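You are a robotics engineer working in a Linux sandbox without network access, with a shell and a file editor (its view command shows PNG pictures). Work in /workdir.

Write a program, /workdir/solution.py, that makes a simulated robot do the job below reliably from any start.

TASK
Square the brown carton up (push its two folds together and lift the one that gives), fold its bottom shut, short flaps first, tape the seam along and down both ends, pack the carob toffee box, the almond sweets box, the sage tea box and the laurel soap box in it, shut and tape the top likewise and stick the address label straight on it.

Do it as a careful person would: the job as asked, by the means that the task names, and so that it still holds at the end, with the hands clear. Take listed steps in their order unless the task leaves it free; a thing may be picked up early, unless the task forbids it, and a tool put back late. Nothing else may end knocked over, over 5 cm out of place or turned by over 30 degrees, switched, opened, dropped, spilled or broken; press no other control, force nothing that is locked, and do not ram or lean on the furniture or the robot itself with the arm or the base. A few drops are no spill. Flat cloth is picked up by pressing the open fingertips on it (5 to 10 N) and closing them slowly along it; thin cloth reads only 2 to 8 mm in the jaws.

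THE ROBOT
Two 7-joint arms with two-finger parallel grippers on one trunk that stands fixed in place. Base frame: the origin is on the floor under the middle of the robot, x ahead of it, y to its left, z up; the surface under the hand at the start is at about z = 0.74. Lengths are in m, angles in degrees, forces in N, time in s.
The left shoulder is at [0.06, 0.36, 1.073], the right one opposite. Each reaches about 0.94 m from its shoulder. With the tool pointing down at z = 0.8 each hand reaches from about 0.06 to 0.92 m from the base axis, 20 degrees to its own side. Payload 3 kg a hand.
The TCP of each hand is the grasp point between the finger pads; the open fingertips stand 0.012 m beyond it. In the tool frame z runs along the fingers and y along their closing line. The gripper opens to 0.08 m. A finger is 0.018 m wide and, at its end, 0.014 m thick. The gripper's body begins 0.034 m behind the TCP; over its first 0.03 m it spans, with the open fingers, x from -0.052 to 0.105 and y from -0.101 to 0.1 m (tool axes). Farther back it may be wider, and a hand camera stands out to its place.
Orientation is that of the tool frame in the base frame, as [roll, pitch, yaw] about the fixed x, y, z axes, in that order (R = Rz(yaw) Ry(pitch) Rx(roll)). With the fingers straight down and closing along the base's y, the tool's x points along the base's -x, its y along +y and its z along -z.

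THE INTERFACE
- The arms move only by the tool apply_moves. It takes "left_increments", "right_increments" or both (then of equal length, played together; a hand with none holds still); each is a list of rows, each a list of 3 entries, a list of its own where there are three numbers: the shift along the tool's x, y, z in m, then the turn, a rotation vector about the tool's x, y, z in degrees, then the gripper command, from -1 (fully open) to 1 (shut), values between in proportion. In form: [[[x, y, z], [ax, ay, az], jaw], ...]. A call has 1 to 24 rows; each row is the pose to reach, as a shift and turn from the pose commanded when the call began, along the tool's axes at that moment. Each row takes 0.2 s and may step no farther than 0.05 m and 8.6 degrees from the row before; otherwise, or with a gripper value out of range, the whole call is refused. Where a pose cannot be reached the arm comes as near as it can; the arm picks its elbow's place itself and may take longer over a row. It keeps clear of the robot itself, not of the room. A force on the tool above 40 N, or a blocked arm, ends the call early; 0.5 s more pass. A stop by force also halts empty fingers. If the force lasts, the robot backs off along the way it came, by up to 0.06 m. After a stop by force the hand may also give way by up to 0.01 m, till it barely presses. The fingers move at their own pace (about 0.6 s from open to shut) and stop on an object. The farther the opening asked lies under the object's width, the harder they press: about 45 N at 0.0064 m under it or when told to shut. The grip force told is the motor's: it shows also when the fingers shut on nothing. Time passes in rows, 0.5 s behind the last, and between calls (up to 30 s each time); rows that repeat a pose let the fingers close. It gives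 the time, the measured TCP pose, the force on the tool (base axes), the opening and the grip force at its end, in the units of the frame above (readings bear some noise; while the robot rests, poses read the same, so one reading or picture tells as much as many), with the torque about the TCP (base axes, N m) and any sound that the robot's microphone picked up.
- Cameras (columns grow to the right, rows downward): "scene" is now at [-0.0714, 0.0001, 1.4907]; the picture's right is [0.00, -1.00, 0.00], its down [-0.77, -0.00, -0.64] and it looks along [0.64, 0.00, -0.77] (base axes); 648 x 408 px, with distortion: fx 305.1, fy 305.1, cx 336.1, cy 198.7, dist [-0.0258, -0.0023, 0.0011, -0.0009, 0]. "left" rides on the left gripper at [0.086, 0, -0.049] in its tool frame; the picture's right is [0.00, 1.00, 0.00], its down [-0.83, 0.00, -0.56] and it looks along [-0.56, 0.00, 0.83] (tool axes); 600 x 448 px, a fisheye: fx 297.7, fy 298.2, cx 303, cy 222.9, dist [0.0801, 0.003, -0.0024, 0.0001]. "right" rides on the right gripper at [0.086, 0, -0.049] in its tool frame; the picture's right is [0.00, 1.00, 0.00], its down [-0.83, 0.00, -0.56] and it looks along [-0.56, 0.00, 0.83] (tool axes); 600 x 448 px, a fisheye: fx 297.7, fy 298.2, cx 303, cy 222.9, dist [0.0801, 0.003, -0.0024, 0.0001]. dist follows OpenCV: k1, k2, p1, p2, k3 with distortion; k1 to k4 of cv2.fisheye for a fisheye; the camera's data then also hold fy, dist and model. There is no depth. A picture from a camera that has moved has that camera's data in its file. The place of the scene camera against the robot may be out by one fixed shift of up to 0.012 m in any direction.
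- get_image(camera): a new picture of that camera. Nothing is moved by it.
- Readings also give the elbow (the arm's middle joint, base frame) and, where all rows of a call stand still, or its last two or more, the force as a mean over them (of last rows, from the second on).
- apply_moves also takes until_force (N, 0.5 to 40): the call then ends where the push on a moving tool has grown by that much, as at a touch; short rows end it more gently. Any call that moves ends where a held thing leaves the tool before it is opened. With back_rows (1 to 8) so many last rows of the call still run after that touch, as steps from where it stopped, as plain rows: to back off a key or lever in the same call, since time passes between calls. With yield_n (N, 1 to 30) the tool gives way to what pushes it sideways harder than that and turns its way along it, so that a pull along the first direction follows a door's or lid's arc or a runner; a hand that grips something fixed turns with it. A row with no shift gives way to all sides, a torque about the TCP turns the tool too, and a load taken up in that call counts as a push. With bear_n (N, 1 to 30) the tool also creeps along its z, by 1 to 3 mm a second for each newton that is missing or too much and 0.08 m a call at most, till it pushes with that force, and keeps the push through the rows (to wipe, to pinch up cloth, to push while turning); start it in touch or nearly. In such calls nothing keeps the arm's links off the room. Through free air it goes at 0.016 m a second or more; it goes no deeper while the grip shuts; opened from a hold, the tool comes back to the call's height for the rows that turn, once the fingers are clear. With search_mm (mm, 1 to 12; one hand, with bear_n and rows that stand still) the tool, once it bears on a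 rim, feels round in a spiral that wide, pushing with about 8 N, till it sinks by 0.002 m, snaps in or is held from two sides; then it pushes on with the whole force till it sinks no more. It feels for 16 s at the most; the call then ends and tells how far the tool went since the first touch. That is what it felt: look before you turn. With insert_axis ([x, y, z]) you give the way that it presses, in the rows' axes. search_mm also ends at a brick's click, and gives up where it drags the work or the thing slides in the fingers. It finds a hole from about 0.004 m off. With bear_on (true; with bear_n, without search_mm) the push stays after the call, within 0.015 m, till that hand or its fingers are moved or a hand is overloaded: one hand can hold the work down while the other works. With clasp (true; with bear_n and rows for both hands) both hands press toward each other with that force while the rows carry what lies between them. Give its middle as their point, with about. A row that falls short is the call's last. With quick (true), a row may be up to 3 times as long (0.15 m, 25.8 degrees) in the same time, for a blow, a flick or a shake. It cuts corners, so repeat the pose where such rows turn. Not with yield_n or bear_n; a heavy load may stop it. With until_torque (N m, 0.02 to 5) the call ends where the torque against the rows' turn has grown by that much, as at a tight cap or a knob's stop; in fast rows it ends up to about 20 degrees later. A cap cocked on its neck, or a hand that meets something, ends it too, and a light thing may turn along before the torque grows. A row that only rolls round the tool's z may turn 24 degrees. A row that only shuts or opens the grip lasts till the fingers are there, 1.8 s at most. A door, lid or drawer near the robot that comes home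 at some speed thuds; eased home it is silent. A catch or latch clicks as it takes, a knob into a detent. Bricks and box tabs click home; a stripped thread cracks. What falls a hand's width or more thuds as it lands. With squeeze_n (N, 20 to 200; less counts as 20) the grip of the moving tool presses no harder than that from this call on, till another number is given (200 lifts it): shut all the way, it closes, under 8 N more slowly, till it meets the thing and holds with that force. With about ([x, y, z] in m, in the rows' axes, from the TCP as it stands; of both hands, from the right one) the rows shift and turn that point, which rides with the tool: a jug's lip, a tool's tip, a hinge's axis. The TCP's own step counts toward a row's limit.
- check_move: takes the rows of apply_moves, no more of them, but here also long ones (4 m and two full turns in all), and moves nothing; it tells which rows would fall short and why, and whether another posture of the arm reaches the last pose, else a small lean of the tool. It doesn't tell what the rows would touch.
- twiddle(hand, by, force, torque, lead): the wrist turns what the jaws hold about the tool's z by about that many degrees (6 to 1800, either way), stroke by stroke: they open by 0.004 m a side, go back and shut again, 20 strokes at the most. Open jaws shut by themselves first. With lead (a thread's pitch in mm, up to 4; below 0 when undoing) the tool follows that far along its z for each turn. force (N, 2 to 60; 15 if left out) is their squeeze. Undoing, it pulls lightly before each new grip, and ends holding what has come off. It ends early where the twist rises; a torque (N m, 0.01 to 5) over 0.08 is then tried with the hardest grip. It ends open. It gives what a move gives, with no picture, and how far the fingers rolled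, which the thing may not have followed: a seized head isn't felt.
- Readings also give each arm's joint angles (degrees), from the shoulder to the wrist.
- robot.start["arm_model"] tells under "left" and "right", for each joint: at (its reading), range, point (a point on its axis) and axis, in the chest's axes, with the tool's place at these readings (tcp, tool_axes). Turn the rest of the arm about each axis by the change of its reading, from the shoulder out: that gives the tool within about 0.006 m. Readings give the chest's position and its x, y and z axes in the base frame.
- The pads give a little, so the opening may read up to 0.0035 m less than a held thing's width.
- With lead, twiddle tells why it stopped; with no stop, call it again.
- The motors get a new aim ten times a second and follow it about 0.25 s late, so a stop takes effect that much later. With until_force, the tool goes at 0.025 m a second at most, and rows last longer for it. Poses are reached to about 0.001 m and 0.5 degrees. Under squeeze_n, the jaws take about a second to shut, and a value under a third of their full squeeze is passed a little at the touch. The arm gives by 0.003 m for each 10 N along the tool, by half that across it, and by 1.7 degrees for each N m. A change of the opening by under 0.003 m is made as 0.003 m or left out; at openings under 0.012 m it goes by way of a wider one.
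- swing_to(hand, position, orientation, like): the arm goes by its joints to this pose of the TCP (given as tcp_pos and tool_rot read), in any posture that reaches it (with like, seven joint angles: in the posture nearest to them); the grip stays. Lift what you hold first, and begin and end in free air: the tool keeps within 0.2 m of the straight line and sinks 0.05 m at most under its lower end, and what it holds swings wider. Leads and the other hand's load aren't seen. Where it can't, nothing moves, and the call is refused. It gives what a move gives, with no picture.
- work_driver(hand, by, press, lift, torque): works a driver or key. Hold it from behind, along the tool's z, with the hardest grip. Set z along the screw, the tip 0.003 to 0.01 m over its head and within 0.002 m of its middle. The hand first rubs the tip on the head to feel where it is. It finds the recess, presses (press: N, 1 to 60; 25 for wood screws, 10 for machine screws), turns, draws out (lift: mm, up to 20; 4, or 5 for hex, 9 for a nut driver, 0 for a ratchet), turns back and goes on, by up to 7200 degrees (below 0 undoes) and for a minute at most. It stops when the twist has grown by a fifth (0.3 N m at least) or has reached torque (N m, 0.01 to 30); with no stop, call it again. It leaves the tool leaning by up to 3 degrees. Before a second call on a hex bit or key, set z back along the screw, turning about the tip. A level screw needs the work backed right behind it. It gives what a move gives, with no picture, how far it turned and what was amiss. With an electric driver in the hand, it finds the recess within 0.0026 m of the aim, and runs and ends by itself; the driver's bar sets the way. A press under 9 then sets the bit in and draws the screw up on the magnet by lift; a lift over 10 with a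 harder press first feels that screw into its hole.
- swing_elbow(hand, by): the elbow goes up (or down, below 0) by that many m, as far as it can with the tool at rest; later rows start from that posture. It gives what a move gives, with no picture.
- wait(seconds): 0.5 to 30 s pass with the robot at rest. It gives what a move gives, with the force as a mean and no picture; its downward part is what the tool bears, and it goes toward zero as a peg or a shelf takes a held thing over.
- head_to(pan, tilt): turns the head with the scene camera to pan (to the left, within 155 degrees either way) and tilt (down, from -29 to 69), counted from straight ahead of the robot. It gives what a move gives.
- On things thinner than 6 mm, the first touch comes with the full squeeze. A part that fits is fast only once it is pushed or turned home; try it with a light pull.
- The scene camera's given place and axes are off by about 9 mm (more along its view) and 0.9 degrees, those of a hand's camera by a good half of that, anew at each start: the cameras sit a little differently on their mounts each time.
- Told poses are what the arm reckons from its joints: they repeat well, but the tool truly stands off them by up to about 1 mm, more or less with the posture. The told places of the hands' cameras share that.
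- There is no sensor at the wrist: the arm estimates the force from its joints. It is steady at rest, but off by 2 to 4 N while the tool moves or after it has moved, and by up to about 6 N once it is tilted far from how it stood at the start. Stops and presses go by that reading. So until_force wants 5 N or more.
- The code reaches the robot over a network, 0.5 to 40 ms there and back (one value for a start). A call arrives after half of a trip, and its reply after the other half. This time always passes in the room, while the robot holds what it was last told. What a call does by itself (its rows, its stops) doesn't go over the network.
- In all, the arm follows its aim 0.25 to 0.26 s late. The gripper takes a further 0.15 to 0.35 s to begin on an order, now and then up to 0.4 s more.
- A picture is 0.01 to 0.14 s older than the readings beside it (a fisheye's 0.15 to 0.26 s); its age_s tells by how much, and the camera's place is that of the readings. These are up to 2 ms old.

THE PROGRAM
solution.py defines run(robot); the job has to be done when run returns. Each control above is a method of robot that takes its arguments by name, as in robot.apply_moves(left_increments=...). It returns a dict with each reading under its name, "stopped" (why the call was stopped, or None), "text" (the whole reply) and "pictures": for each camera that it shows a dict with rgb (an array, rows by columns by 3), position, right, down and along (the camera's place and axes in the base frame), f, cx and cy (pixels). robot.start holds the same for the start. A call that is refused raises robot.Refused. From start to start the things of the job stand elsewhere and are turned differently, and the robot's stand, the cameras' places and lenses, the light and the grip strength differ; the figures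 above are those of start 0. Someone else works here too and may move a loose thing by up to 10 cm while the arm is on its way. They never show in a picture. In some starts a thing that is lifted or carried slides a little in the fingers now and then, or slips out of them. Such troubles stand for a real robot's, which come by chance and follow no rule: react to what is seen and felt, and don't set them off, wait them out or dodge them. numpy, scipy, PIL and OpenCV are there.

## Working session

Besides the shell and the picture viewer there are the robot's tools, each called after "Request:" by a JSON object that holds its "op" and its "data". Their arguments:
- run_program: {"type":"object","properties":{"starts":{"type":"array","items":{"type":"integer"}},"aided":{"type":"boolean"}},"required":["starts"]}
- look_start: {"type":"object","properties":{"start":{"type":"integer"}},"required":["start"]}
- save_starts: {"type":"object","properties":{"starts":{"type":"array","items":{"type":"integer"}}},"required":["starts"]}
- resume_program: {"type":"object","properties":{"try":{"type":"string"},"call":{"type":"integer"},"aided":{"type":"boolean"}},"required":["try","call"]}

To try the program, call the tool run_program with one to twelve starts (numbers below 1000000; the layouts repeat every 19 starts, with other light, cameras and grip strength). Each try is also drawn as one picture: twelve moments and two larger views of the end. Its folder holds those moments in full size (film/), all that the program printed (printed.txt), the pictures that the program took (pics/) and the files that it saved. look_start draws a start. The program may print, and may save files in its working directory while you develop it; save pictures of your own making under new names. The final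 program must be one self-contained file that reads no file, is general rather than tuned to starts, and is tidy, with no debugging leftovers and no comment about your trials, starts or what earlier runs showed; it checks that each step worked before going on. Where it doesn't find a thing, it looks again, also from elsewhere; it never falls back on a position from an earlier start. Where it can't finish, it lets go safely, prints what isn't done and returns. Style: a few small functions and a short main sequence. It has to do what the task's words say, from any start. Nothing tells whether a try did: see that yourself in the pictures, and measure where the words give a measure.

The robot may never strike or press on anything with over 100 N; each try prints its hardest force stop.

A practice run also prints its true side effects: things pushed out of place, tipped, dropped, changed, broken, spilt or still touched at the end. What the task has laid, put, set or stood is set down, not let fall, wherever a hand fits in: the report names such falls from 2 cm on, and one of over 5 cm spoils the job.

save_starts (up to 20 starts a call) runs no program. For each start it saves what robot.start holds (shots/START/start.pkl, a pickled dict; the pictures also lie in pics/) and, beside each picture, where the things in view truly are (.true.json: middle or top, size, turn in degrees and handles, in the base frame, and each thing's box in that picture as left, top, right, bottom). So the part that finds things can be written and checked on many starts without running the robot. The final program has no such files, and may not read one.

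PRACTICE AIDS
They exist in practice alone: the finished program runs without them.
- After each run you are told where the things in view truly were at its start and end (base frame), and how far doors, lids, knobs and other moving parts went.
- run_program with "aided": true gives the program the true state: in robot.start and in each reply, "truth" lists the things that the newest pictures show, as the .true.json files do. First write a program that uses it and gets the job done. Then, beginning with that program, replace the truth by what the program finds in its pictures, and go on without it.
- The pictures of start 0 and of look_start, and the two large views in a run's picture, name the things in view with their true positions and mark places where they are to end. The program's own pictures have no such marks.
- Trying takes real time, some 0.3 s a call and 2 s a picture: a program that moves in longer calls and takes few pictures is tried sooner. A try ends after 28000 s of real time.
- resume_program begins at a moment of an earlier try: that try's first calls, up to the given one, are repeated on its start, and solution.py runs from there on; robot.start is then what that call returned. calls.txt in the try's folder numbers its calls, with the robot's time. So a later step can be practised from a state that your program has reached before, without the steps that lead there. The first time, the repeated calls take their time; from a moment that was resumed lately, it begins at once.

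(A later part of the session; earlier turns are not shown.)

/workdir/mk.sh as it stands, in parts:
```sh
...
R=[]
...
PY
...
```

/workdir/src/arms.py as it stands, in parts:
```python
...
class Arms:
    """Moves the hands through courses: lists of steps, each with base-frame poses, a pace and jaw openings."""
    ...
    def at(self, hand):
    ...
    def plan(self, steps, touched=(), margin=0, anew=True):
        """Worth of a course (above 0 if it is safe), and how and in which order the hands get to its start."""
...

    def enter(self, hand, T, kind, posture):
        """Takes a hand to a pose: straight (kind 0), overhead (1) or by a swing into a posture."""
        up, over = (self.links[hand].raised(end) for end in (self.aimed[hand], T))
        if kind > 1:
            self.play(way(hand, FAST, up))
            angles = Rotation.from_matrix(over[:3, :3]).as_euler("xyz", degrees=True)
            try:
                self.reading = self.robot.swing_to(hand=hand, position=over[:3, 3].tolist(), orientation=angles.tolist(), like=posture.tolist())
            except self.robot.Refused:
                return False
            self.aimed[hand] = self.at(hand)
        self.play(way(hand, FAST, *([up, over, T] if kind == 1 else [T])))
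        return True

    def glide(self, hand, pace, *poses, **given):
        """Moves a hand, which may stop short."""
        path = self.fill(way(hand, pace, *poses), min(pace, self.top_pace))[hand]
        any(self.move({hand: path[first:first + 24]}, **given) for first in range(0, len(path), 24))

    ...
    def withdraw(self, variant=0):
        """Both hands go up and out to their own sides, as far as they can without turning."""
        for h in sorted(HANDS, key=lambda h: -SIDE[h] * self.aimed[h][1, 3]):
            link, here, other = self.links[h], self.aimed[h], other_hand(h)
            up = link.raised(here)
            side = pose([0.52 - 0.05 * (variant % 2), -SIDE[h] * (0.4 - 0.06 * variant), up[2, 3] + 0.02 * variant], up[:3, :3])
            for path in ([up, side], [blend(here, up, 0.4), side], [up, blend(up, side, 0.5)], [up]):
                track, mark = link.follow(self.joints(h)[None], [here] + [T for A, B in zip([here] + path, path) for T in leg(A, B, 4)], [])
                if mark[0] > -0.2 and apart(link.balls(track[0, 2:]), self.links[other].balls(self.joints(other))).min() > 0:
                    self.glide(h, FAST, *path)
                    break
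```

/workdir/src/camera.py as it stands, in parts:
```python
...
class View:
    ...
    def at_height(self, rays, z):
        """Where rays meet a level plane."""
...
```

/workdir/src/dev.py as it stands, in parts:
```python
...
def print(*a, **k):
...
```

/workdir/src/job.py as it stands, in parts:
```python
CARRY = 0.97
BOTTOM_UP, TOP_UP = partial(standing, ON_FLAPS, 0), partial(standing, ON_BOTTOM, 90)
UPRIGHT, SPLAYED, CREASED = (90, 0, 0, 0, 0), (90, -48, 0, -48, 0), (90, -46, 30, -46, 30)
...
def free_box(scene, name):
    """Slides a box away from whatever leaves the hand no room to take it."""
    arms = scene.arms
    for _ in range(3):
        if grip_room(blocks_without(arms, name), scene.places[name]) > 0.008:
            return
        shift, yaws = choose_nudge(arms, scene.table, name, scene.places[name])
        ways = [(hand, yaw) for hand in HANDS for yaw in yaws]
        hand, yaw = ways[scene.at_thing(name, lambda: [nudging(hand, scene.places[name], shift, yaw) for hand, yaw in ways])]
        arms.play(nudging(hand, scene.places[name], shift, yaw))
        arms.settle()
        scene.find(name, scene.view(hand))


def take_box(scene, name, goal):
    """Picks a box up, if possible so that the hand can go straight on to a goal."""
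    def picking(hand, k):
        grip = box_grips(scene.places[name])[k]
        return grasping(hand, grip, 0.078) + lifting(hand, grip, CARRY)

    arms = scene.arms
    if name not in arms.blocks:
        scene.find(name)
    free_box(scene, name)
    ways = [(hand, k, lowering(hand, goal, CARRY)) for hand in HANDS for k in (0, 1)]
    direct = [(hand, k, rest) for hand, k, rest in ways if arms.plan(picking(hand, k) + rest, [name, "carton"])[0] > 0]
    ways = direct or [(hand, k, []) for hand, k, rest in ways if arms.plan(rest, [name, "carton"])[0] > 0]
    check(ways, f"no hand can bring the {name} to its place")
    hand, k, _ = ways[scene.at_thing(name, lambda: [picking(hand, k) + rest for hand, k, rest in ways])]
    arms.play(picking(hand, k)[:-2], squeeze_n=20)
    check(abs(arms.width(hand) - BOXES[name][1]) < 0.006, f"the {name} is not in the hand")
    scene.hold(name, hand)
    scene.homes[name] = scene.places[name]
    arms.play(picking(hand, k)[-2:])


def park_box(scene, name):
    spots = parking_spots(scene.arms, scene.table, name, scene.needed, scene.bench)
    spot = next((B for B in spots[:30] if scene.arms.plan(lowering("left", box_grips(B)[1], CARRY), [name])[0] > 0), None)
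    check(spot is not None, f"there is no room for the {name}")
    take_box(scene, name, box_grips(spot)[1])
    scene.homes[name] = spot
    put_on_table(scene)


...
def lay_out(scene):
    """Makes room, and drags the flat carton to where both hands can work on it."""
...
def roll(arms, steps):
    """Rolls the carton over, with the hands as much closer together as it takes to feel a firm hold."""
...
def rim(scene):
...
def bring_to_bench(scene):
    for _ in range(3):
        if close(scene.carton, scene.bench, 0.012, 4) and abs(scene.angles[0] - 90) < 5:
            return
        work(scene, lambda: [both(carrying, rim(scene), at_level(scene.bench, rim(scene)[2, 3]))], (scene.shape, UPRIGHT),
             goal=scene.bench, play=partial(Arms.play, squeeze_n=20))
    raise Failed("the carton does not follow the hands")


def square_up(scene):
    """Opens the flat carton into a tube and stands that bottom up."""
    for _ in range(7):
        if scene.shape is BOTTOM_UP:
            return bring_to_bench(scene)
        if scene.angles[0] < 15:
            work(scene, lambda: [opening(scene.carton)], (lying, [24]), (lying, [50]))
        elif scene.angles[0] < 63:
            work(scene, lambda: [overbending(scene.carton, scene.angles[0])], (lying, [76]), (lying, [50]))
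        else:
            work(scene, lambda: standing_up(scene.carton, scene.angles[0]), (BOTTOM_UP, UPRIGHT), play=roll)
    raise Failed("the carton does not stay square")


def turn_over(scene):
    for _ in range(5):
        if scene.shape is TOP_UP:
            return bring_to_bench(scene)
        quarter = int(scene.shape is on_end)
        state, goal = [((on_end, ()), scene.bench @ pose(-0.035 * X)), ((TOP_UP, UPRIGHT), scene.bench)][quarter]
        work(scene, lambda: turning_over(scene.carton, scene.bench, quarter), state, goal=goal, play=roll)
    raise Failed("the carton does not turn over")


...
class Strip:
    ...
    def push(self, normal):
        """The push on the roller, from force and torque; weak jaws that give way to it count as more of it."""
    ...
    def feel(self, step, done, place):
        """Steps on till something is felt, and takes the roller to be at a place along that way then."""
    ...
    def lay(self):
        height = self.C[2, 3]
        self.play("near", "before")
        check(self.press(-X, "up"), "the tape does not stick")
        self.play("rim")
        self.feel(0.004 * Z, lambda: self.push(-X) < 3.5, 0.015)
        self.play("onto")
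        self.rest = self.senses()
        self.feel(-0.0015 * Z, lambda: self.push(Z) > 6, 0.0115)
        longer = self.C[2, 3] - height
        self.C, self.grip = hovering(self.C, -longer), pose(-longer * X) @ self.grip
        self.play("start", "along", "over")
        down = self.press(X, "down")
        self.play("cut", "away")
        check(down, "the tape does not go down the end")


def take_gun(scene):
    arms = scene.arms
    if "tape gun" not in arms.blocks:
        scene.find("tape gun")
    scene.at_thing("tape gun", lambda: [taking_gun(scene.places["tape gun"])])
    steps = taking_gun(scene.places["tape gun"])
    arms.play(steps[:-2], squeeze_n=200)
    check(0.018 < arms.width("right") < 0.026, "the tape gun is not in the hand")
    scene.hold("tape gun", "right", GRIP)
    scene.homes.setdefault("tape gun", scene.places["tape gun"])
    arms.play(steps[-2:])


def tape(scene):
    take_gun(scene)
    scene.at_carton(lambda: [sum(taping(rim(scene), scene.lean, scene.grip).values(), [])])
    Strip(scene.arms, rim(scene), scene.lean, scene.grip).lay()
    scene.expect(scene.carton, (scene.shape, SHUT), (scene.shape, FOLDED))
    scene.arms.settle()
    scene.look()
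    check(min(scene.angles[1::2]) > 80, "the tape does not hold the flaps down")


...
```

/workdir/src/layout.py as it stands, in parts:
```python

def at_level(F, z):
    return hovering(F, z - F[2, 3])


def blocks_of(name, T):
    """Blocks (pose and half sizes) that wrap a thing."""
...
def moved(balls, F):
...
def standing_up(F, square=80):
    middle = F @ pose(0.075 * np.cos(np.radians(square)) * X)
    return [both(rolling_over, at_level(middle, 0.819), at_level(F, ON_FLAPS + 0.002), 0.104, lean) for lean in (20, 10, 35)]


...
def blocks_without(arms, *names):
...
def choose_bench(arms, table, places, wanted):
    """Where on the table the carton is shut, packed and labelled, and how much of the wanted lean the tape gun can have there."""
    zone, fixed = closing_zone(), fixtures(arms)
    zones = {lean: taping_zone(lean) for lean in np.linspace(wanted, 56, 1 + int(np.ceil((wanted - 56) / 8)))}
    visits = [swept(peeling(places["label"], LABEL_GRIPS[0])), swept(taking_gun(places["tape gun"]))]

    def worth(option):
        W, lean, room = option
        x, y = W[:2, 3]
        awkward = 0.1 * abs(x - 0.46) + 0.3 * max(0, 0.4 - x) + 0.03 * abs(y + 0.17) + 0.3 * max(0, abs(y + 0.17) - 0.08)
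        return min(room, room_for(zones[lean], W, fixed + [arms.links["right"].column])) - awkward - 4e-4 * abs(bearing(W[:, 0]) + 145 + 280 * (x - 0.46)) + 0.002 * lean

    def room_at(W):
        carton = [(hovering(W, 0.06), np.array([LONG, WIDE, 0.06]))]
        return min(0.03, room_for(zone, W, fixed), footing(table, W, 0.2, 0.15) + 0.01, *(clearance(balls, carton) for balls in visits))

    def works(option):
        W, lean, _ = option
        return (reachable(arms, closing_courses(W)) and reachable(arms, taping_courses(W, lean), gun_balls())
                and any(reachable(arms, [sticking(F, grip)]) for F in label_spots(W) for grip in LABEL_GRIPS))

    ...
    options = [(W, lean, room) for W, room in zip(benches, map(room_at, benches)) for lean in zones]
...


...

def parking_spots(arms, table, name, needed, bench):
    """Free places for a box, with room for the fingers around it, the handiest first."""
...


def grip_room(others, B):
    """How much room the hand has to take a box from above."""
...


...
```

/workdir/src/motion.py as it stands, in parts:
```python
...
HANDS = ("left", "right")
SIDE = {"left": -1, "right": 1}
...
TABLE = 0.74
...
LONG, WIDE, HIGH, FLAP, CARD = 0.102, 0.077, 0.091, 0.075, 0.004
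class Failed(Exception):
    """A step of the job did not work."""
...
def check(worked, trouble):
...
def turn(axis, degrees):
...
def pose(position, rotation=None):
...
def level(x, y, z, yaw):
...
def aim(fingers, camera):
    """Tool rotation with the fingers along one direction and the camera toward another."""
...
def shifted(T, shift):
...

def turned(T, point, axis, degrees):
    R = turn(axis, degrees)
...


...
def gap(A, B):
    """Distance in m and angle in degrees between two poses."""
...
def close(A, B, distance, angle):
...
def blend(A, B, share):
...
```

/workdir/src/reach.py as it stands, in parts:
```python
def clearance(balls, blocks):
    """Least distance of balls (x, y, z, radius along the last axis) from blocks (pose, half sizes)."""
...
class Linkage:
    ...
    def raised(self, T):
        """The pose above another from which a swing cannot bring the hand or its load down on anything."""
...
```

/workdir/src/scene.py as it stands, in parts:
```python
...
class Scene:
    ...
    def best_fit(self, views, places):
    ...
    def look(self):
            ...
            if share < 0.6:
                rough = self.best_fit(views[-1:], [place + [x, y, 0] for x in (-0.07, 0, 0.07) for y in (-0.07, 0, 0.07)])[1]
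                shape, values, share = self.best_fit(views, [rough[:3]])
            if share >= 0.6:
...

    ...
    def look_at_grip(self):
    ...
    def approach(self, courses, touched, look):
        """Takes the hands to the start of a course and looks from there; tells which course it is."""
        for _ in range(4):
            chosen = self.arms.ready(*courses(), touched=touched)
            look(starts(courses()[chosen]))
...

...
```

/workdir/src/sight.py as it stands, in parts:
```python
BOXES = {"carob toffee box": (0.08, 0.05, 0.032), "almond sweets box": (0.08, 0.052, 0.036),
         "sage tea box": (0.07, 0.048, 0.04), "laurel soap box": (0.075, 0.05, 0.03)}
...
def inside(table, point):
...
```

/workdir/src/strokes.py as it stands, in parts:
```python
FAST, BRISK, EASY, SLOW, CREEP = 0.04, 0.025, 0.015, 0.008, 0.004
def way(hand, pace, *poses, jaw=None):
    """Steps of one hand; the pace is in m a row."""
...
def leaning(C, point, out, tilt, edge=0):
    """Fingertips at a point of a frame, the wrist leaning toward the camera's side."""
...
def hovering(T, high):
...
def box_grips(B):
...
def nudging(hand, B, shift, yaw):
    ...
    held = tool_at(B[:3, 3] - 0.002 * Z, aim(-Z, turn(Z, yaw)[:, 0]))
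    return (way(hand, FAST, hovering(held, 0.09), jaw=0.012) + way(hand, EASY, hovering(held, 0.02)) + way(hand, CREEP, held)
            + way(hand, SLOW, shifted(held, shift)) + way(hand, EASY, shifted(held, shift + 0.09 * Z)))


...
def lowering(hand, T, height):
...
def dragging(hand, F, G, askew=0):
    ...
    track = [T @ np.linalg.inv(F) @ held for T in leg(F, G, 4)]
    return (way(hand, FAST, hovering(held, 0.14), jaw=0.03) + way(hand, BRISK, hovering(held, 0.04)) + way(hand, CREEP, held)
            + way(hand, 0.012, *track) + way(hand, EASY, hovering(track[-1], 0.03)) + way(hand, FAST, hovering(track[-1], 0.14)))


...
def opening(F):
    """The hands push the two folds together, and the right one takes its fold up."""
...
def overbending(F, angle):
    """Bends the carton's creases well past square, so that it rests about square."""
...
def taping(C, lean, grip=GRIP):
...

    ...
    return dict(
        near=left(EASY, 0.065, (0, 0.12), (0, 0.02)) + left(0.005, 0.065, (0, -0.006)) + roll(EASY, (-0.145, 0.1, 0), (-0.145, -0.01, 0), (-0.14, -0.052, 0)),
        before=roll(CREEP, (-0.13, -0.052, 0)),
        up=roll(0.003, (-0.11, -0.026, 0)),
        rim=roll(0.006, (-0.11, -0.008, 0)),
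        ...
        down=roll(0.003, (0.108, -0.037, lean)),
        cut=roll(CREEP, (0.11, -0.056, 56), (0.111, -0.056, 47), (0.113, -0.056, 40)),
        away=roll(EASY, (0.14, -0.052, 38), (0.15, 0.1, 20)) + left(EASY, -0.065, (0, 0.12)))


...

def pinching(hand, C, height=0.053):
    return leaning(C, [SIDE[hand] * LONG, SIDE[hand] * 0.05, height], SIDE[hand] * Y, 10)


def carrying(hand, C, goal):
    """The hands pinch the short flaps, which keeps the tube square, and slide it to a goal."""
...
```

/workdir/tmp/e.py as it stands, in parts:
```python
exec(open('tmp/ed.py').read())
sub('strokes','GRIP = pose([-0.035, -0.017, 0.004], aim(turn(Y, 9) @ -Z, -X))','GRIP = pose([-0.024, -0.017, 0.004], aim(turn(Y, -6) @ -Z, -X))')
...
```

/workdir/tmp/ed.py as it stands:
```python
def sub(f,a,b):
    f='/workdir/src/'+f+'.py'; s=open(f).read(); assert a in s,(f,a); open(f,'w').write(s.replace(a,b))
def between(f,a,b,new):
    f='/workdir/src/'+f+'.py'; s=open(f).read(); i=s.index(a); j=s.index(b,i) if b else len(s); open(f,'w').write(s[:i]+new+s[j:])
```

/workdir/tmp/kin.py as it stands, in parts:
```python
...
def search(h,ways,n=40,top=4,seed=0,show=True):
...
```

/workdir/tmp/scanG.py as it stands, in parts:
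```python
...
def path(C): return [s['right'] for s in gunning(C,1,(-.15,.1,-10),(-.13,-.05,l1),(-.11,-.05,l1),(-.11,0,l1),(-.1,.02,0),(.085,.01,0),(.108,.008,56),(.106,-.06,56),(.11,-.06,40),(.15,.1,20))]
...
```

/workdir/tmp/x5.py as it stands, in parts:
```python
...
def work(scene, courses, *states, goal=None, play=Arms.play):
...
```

```bash
cd /workdir && python3 - <<'E'
import pickle,numpy as np
for run,a,b in (('067_start2',178,187),('067_start3',182,191)):
  for n,name,o in pickle.load(open(f'/workdir/runs/{run}/log.pkl','rb')):
    T={t['name']:t for t in o.get('truth',[])}
    if a<=n<=b and 't' in o and 'brown carton' in T: print(n,round(o['t']),np.round(o['left_tcp_pos'],3),np.round(o['right_tcp_pos'],3),np.round(o['left_force']),np.round(o['right_force']),T['brown carton']['centre'],T['brown carton']['yaw'],T.get('brown carton left wall',{}).get('now'),(o['stopped'] or '')[:20])
E
```

```text
179 327 [ 0.348 -0.024  0.854] [ 0.417 -0.344  0.853] [2. 2. 2.] [ 2.  1. -2.] [0.381, -0.162, 0.742] -78.0 73.4 
180 328 [ 0.352 -0.043  0.823] [ 0.413 -0.325  0.824] [0. 2. 2.] [-1.  2. -0.] [0.381, -0.162, 0.742] -78.0 73.4 
181 330 [ 0.358 -0.065  0.823] [ 0.408 -0.3    0.827] [-1. 16.  2.] [ 5. -7. 11.] [0.385, -0.173, 0.742] -78.0 84.9 
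182 331 [ 0.358 -0.065  0.823] [ 0.408 -0.3    0.827] [-1. 16.  2.] [ 4. -7. 11.] [0.385, -0.173, 0.742] -78.0 84.9 
183 337 [ 0.359 -0.046  0.894] [ 0.408 -0.277  0.89 ] [-2.  4. 12.] [  2. -12.   0.] [0.341, -0.122, 0.743] -82.0 68.5 
184 337 [ 0.358 -0.046  0.884] [ 0.408 -0.278  0.881] [-1.  5. 14.] [  3. -13.   1.] [0.338, -0.109, 0.742] -82.0 62.1 
185 339 [ 0.359 -0.045  0.872] [ 0.409 -0.282  0.868] [-2.  8. 24.] [  5. -22.  15.] [0.339, -0.105, 0.742] -82.0 56.5 
186 340 [ 0.354 -0.026  0.867] [ 0.413 -0.296  0.868] [ 1. -3.  0.] [ 2. -2.  2.] [0.337, -0.105, 0.742] -81.0 51.6 
187 343 [0.345 0.008 1.037] [ 0.42  -0.33   1.037] [-0. -1.  1.] [ 2. -1.  1.] [0.338, -0.105, 0.742] -81.0 53.7 
183 326 [ 0.35  -0.018  0.854] [ 0.416 -0.338  0.854] [-2.  1. -1.] [-0. -2. -1.] [0.38, -0.157, 0.742] -78.0 72.0 
184 327 [ 0.354 -0.038  0.823] [ 0.412 -0.318  0.823] [-0. -2. -1.] [-1. -3. -1.] [0.38, -0.157, 0.742] -78.0 72.0 
185 330 [ 0.359 -0.058  0.822] [ 0.407 -0.295  0.827] [-4. 15.  1.] [  2. -12.  10.] [0.383, -0.163, 0.742] -78.0 82.5 
186 330 [ 0.359 -0.058  0.823] [ 0.407 -0.295  0.827] [-4. 15.  1.] [  1. -12.  10.] [0.383, -0.163, 0.742] -78.0 82.5 
187 336 [ 0.362 -0.041  0.882] [ 0.407 -0.27   0.879] [2. 5. 9.] [ 3. -8. -1.] [0.349, -0.058, 0.743] -84.0 35.3 
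188 337 [ 0.36  -0.041  0.87 ] [ 0.408 -0.272  0.864] [-4.  6. 19.] [  3. -13.  -0.] [0.349, -0.049, 0.744] -84.0 26.1 
189 338 [ 0.353 -0.023  0.872] [ 0.412 -0.29   0.867] [-2. -7. 11.] [ 3. -2. -1.] [0.349, -0.049, 0.742] -84.0 32.8 
190 340 [0.348 0.015 1.037] [ 0.418 -0.324  1.036] [ 2.  0. -2.] [ 2. -2. -1.] [0.349, -0.049, 0.742] -84.0 41.7 
191 341 [0.348 0.015 1.037] [ 0.419 -0.324  1.036] [ 1.  1. -2.] [ 1. -3. -1.] [0.349, -0.049, 0.742] -84.0 41.7 
```

```bash
cd /workdir && cat > tmp/t7.py <<'E'
exec(open('tmp/lib.py').read())
import re
for run in sorted(glob.glob('runs/0[6-9]*')):
    if not os.path.exists(run+'/log.txt'): continue
    L=open(run+'/log.txt').read().split('\n'); on=False
    for i,l in enumerate(L):
        if l.startswith('STEP'): on=l.startswith('STEP 3')
        m=re.match(r'  look lying (\(.*?\)) \[(7\d|8\d)\].*(err\[.*?\])',l)
        if on and m and ' w4' in L[i+1] and ' R[' in L[i+1] and re.search(r'L\[\S+ \S+ (0\.8[45])',L[i+1]):
            rd=[x for x in L[i-6:i] if x.startswith('  ready')]; o=[]
            for x in L[i+3:i+7]:
                g=re.match(r'#\d+ \d+s apply L\[(.*?)\] F\[(.*?)\] w\d+ R\[(.*?)\] F\[(.*?)\] w.* lw([\d.]+)',x)
                if g: fl,fr=np.array(g[2].split(),float),np.array(g[4].split(),float); o.append('L%d,%d R%d,%d %d|'%(fl[1],fl[2],fr[1],fr[2],float(g[5])))
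            nx=[x for x in L[i+1:i+20] if x.startswith('  look')]
            print(run[5:],m[1],m[2],m[3][3:],rd[-1][8:9] if rd else '',*o[:3],nx[0][7:13] if nx else '',re.search(r'\[ ?(\d+)',nx[0])[1] if nx else '')
E
python3 tmp/t7.py | cut -c1-200
```

```text
067_start0 (0.479,-0.267,-85) 73 [-0 2] 0 L10,-1 R-10,-1 89| L13,-1 R-13,-1 90| L13,-1 R-11,3 90| bottom 88
067_start10 (0.460,-0.128,-78) 72 [2 0] 1 L14,0 R-10,10 85| L14,0 R-10,10 85| L0,-2 R0,0 75| bottom 77
067_start13 (0.460,-0.178,-85) 73 [0 2] 1 L10,0 R-7,-2 89| L11,0 R-8,-1 89| L7,1 R-5,-3 89| bottom 88
067_start2 (0.379,-0.162,-77) 73 [1 2] 1 L15,1 R-7,10 84| L15,1 R-7,11 84| L4,12 R-11,0 68| lying  54
067_start2 (0.338,-0.108,-80) 78 [1 1] 1 L13,1 R-9,-1 89| L14,1 R-11,-1 89| L8,0 R-12,2 90| bottom 88
067_start3 (0.379,-0.155,-78) 72 [2 0] 1 L15,1 R-11,10 82| L14,0 R-11,10 82| L5,9 R-7,-1 35| lying  41
067_start4 (0.383,-0.114,-78) 73 [1 -1] 1 L11,2 R-10,4 88| L12,0 R-11,2 89| L10,0 R-13,1 91| bottom 87
067_start5 (0.421,-0.132,-78) 73 [-1 1] 1 L8,0 R-10,0 89| L9,0 R-10,0 89| L8,3 R-10,0 89| bottom 87
067_start7 (0.460,-0.173,-86) 73 [3 1] 1 L9,1 R-10,3 88| L10,0 R-11,1 89| L7,-2 R-10,-1 90| bottom 86
075_start1 (0.482,-0.230,-86) 74 [-3 2] 0 L9,-1 R-6,1 88| L11,-1 R-8,1 89| L11,0 R-10,0 90| bottom 87
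075_start12 (0.526,-0.218,-86) 76 [1 -1] 1 L9,-1 R-8,0 89| L10,0 R-9,0 89| L9,0 R-7,3 89| bottom 87
075_start15 (0.399,-0.252,-85) 74 [1 0] 1 L12,-1 R-11,1 89| L15,-1 R-13,1 89| L10,0 R-8,1 90| bottom 88
075_start16 (0.462,-0.115,-85) 72 [2 0] 0 L11,0 R-11,0 89| L11,0 R-10,0 89| L10,-2 R-9,0 90| bottom 88
075_start17 (0.401,-0.280,-78) 72 [0 -1] 1 L10,0 R-6,12 86| L13,0 R-9,9 87| L9,0 R-8,0 91| bottom 88
075_start18 (0.463,-0.190,-85) 73 [-1 1] 1 L9,3 R-9,14 85| L11,4 R-10,16 86| L9,1 R-7,0 90| bottom 87
075_start3 (0.378,-0.156,-78) 73 [1 1] 1 L16,0 R-12,11 83| L16,0 R-12,11 83| L2,-2 R-3,0 73| bottom 73
075_start6 (0.522,-0.237,-86) 74 [-0 -0] 0 L10,-1 R-7,1 89| L9,-1 R-7,1 89| L6,0 R-3,3 90| bottom 88
```

```bash
cd /workdir
python3 - <<'E'
exec(open('tmp/ed.py').read())
sub('layout','at_level(middle, 0.819)','at_level(middle, 0.81)')
between('strokes','def pinching(','LABEL_GRIPS','''def carrying(hand, C, goal, square=90):
    """The hands pinch the short flaps, pull the tube square and slide it to a goal."""
    def pinch(share, height=0.053):
        along = SIDE[hand] * turn(Z, square + share * (91 - square)) @ X
        return leaning(blend(C, goal, share), SIDE[hand] * LONG * X + 0.05 * along + height * Z, along, 10)

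    track = [pinch(share) for share in np.linspace(0, 1, 2 + int(gap(C, goal)[1] / 6))]
    return (way(hand, FAST, pinch(0, 0.13), jaw=0.04) + way(hand, EASY, track[0]) + way(hand, EASY, track[0], jaw=0)
            + way(hand, 0.011, *track[1:]) + way(hand, EASY, track[-1], jaw=0.03) + way(hand, FAST, pinch(1, 0.13)))


''')
sub('job','''at_level(scene.bench, rim(scene)[2, 3]))], (scene.shape, UPRIGHT),
             goal=scene.bench''','''at_level(scene.bench, rim(scene)[2, 3]), scene.angles[0])],
             (scene.shape, UPRIGHT), goal=scene.bench''')
sub('job','''    for _ in range(3):
        if close(scene.carton, scene.bench, 0.012, 4)''','''    for _ in range(4):
        if close(scene.carton, scene.bench, 0.012, 4)''')
sub('job','''        self.feel(0.004 * Z, lambda: self.push(-X) < 3.5, 0.015)
        self.play("onto")
''','''        self.feel(0.004 * Z, lambda: self.push(-X) < 3.5, 0.008)
        self.play("onto")
        self.feel(0.003 * Z, lambda: self.push(-X) < 4.5, 0.021)
''')
sub('strokes','(-0.14, -0.052, 0))','(-0.14, -0.044, 0))')
sub('strokes','(-0.13, -0.052, 0))','(-0.13, -0.044, 0))')
sub('strokes','up=roll(0.003, (-0.11, -0.026, 0))','up=roll(0.003, (-0.11, -0.024, 0))')
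sub('strokes','(0.11, -0.056, 56), (0.111, -0.056, 47), (0.113, -0.056, 40))','(0.11, -0.047, 56), (0.111, -0.047, 47), (0.113, -0.047, 40))')
sub('strokes','(0.14, -0.052, 38)','(0.14, -0.045, 38)')
sub('job','min(scene.angles[1::2]) > 80','min(scene.angles[1::2]) > 66')
sub('job','''    arms.play(steps[-2:])


def tape(''','''    arms.play(steps[-2:])
    scene.look_at_grip()


def tape(''')
sub('strokes','''way(hand, EASY, hovering(held, 0.02)) + way(hand, CREEP, held)
            + way(hand, SLOW, shifted''','''way(hand, SLOW, hovering(held, 0.007)) + way(hand, 0.0007, held)
            + way(hand, SLOW, shifted''')
sub('strokes','''hovering(held, 0.14), jaw=0.03) + way(hand, BRISK, hovering(held, 0.04))''','''hovering(held, 0.16), jaw=0.03) + way(hand, EASY, hovering(held, 0.03))''')
sub('strokes','hovering(track[-1], 0.14)','hovering(track[-1], 0.16)')
# hands for boxes
between('layout','def parking_spots(','def grip_room(','''def handy(arms, B):
    """The hands whose shoulder is neither too near a place nor too far from it."""
    return [h for h in HANDS if 0.37 < np.hypot(*(B[:2, 3] - arms.links[h].points[1, :2])) < 0.78]


def parking_spots(arms, table, name, needed, bench):
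    """Free places for a box, with room for the fingers around it, the handiest first."""
    others, hands = blocks_without(arms, name), np.array([[0, 0, 0, 0.08], [0, 0.08, 0.07, 0.05], [0, -0.08, 0.07, 0.05]])
    spots = [level(x, y, TABLE + BOXES[name][2], 0) for x in np.arange(0.2, 0.8, 0.02) for y in np.arange(-0.1, 0.6, 0.02)]
    spots = [B for B in spots if inside(table, B[:2, 3]) > 0.06 and clearance(needed, blocks_of(name, B)) > 0.03]
    return sorted((B for B in spots if clearance(moved(hands, B), others) > 0.01), key=lambda B: gap(B, shifted(bench, 0.4 * Y))[0])


''')
between('job','''    ways = [(hand, k, lowering(hand, goal, CARRY))''','''    hand, k, _ = ways[''','''    ways = [(hand, k, lowering(hand, goal, CARRY)) for hand in handy(arms, scene.places[name]) or HANDS for k in (0, 1)]
    direct = [(hand, k, rest) for hand, k, rest in ways if arms.plan(picking(hand, k) + rest, [name, "carton"])[0] > 0]
    if not direct:
        arms.withdraw()
    ways = direct or [(hand, k, []) for hand, k, rest in ways if arms.plan(rest, [name, "carton"])[0] > 0]
    check(ways, f"no hand can bring the {name} to its place")
''')
between('job','def park_box(','    check(spot is not None','''def park_box(scene, name):
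    arms = scene.arms
    spots = parking_spots(arms, scene.table, name, scene.needed, scene.bench)
    options = [(hand, B) for hand in handy(arms, scene.places[name]) or HANDS for B in [B for B in spots if hand in handy(arms, B)][:20]]
    spot = next((B for hand, B in options if arms.plan(lowering(hand, box_grips(B)[1], CARRY), [name])[0] > 0), None)
''')
between('job','def square_up(','def turn_over(','''def square_up(scene):
    """Opens the flat carton into a tube and stands that bottom up."""
    def stroke():
        angle = scene.angles[0]
        if angle < 15:
            return lambda: [opening(scene.carton)], [(lying, [24]), (lying, [50])], Arms.play
        if angle < 63:
            return lambda: [overbending(scene.carton, scene.angles[0])], [(lying, [76]), (lying, [50])], Arms.play
        return lambda: standing_up(scene.carton, scene.angles[0]), [(BOTTOM_UP, UPRIGHT)], roll

    for _ in range(7):
        if scene.shape is BOTTOM_UP:
            return bring_to_bench(scene)
        courses, states, play = stroke()
        if any(scene.arms.plan(steps, ("carton", *BOXES), -0.1)[0] > 0 for steps in courses()):
            work(scene, courses, *states, play=play)
        else:
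            scene.arms.withdraw()
            lay_out(scene)
    raise Failed("the carton does not stay square")


''')
sub('scene','''                rough = self.best_fit(views[-1:], [place + [x, y, 0] for x in (-0.07, 0, 0.07) for y in (-0.07, 0, 0.07)])[1]
''','''                middle = np.median(views[-1].at_height(views[-1].card, TABLE + 0.06), 0)[:2] if len(views[-1].card) else place[:2]
                places = [place + [x, y, 0] for x in (-0.07, 0, 0.07) for y in (-0.07, 0, 0.07)] + [[*middle, place[2] + yaw] for yaw in range(-75, 90, 25)]
                rough = self.best_fit(views[-1:], places)[1]
''')
between('arms','    def enter(','    def glide(','''    def swing(self, hand, T, posture):
        angles = Rotation.from_matrix(T[:3, :3]).as_euler("xyz", degrees=True)
        try:
            self.reading = self.robot.swing_to(hand=hand, position=T[:3, 3].tolist(), orientation=angles.tolist(), like=posture.tolist())
        except self.robot.Refused:
            return False
        self.aimed[hand] = self.at(hand)
        return True

    def enter(self, hand, T, kind, posture):
        """Takes a hand to a pose: straight (kind 0), overhead (1) or by a swing into a posture."""
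        up, over = (self.links[hand].raised(end) for end in (self.aimed[hand], T))
        if kind > 1:
            self.play(way(hand, FAST, up))
            if not self.swing(hand, over, posture):
                return False
        self.play(way(hand, FAST, *([up, over, T] if kind == 1 else [T])))
        return True

''')
sub('arms','''                    self.glide(h, FAST, *path)
                    break
''','''                    self.glide(h, FAST, *path)
                    break
            else:
                self.glide(h, EASY, at_level(here, up[2, 3]))
                if self.aimed[h][2, 3] > 1.02:
                    self.swing(h, pose(side[:3, 3], aim(-Z, -X)), link.zero)
''')
sub('layout','''def at_level(F, z):
    return hovering(F, z - F[2, 3])


''','')
sub('motion','''def turned(''','''def at_level(T, z):
    return shifted(T, (z - T[2, 3]) * Z)


def turned(''')
sub('arms','''up and out to their own sides, as far as they can without turning."""''','''up and out to their own sides; one that is cramped swings there."""''')
E
./mk.sh 0 && head -3 src/layout.py
```

```text
def blocks_of(name, T):
```

```bash
cd /workdir && ./mk.sh 0 && python3 -c "import ast;ast.parse(open('solution.py').read())" && wc -l solution.py src/*.py && cat tmp/cl.sh
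```

```text
  1853 solution.py
   161 src/arms.py
   146 src/camera.py
    57 src/dev.py
    68 src/devrun.py
   362 src/job.py
   233 src/layout.py
   104 src/motion.py
   136 src/reach.py
   151 src/scene.py
   164 src/sight.py
   269 src/strokes.py
  3704 total
#!/bin/bash
# clean log lines
sed -E 's/ (bb|fb|lb|rb|bw|rw|[bflr]t)-?[0-9.]+//g; s/ apply//; s/0\.([0-9]{3})/.\1/g' | grep -vE '^#[0-9]+ (pic|[0-9]+s (wait|head_))' | cut -c1-${1:-170}
```

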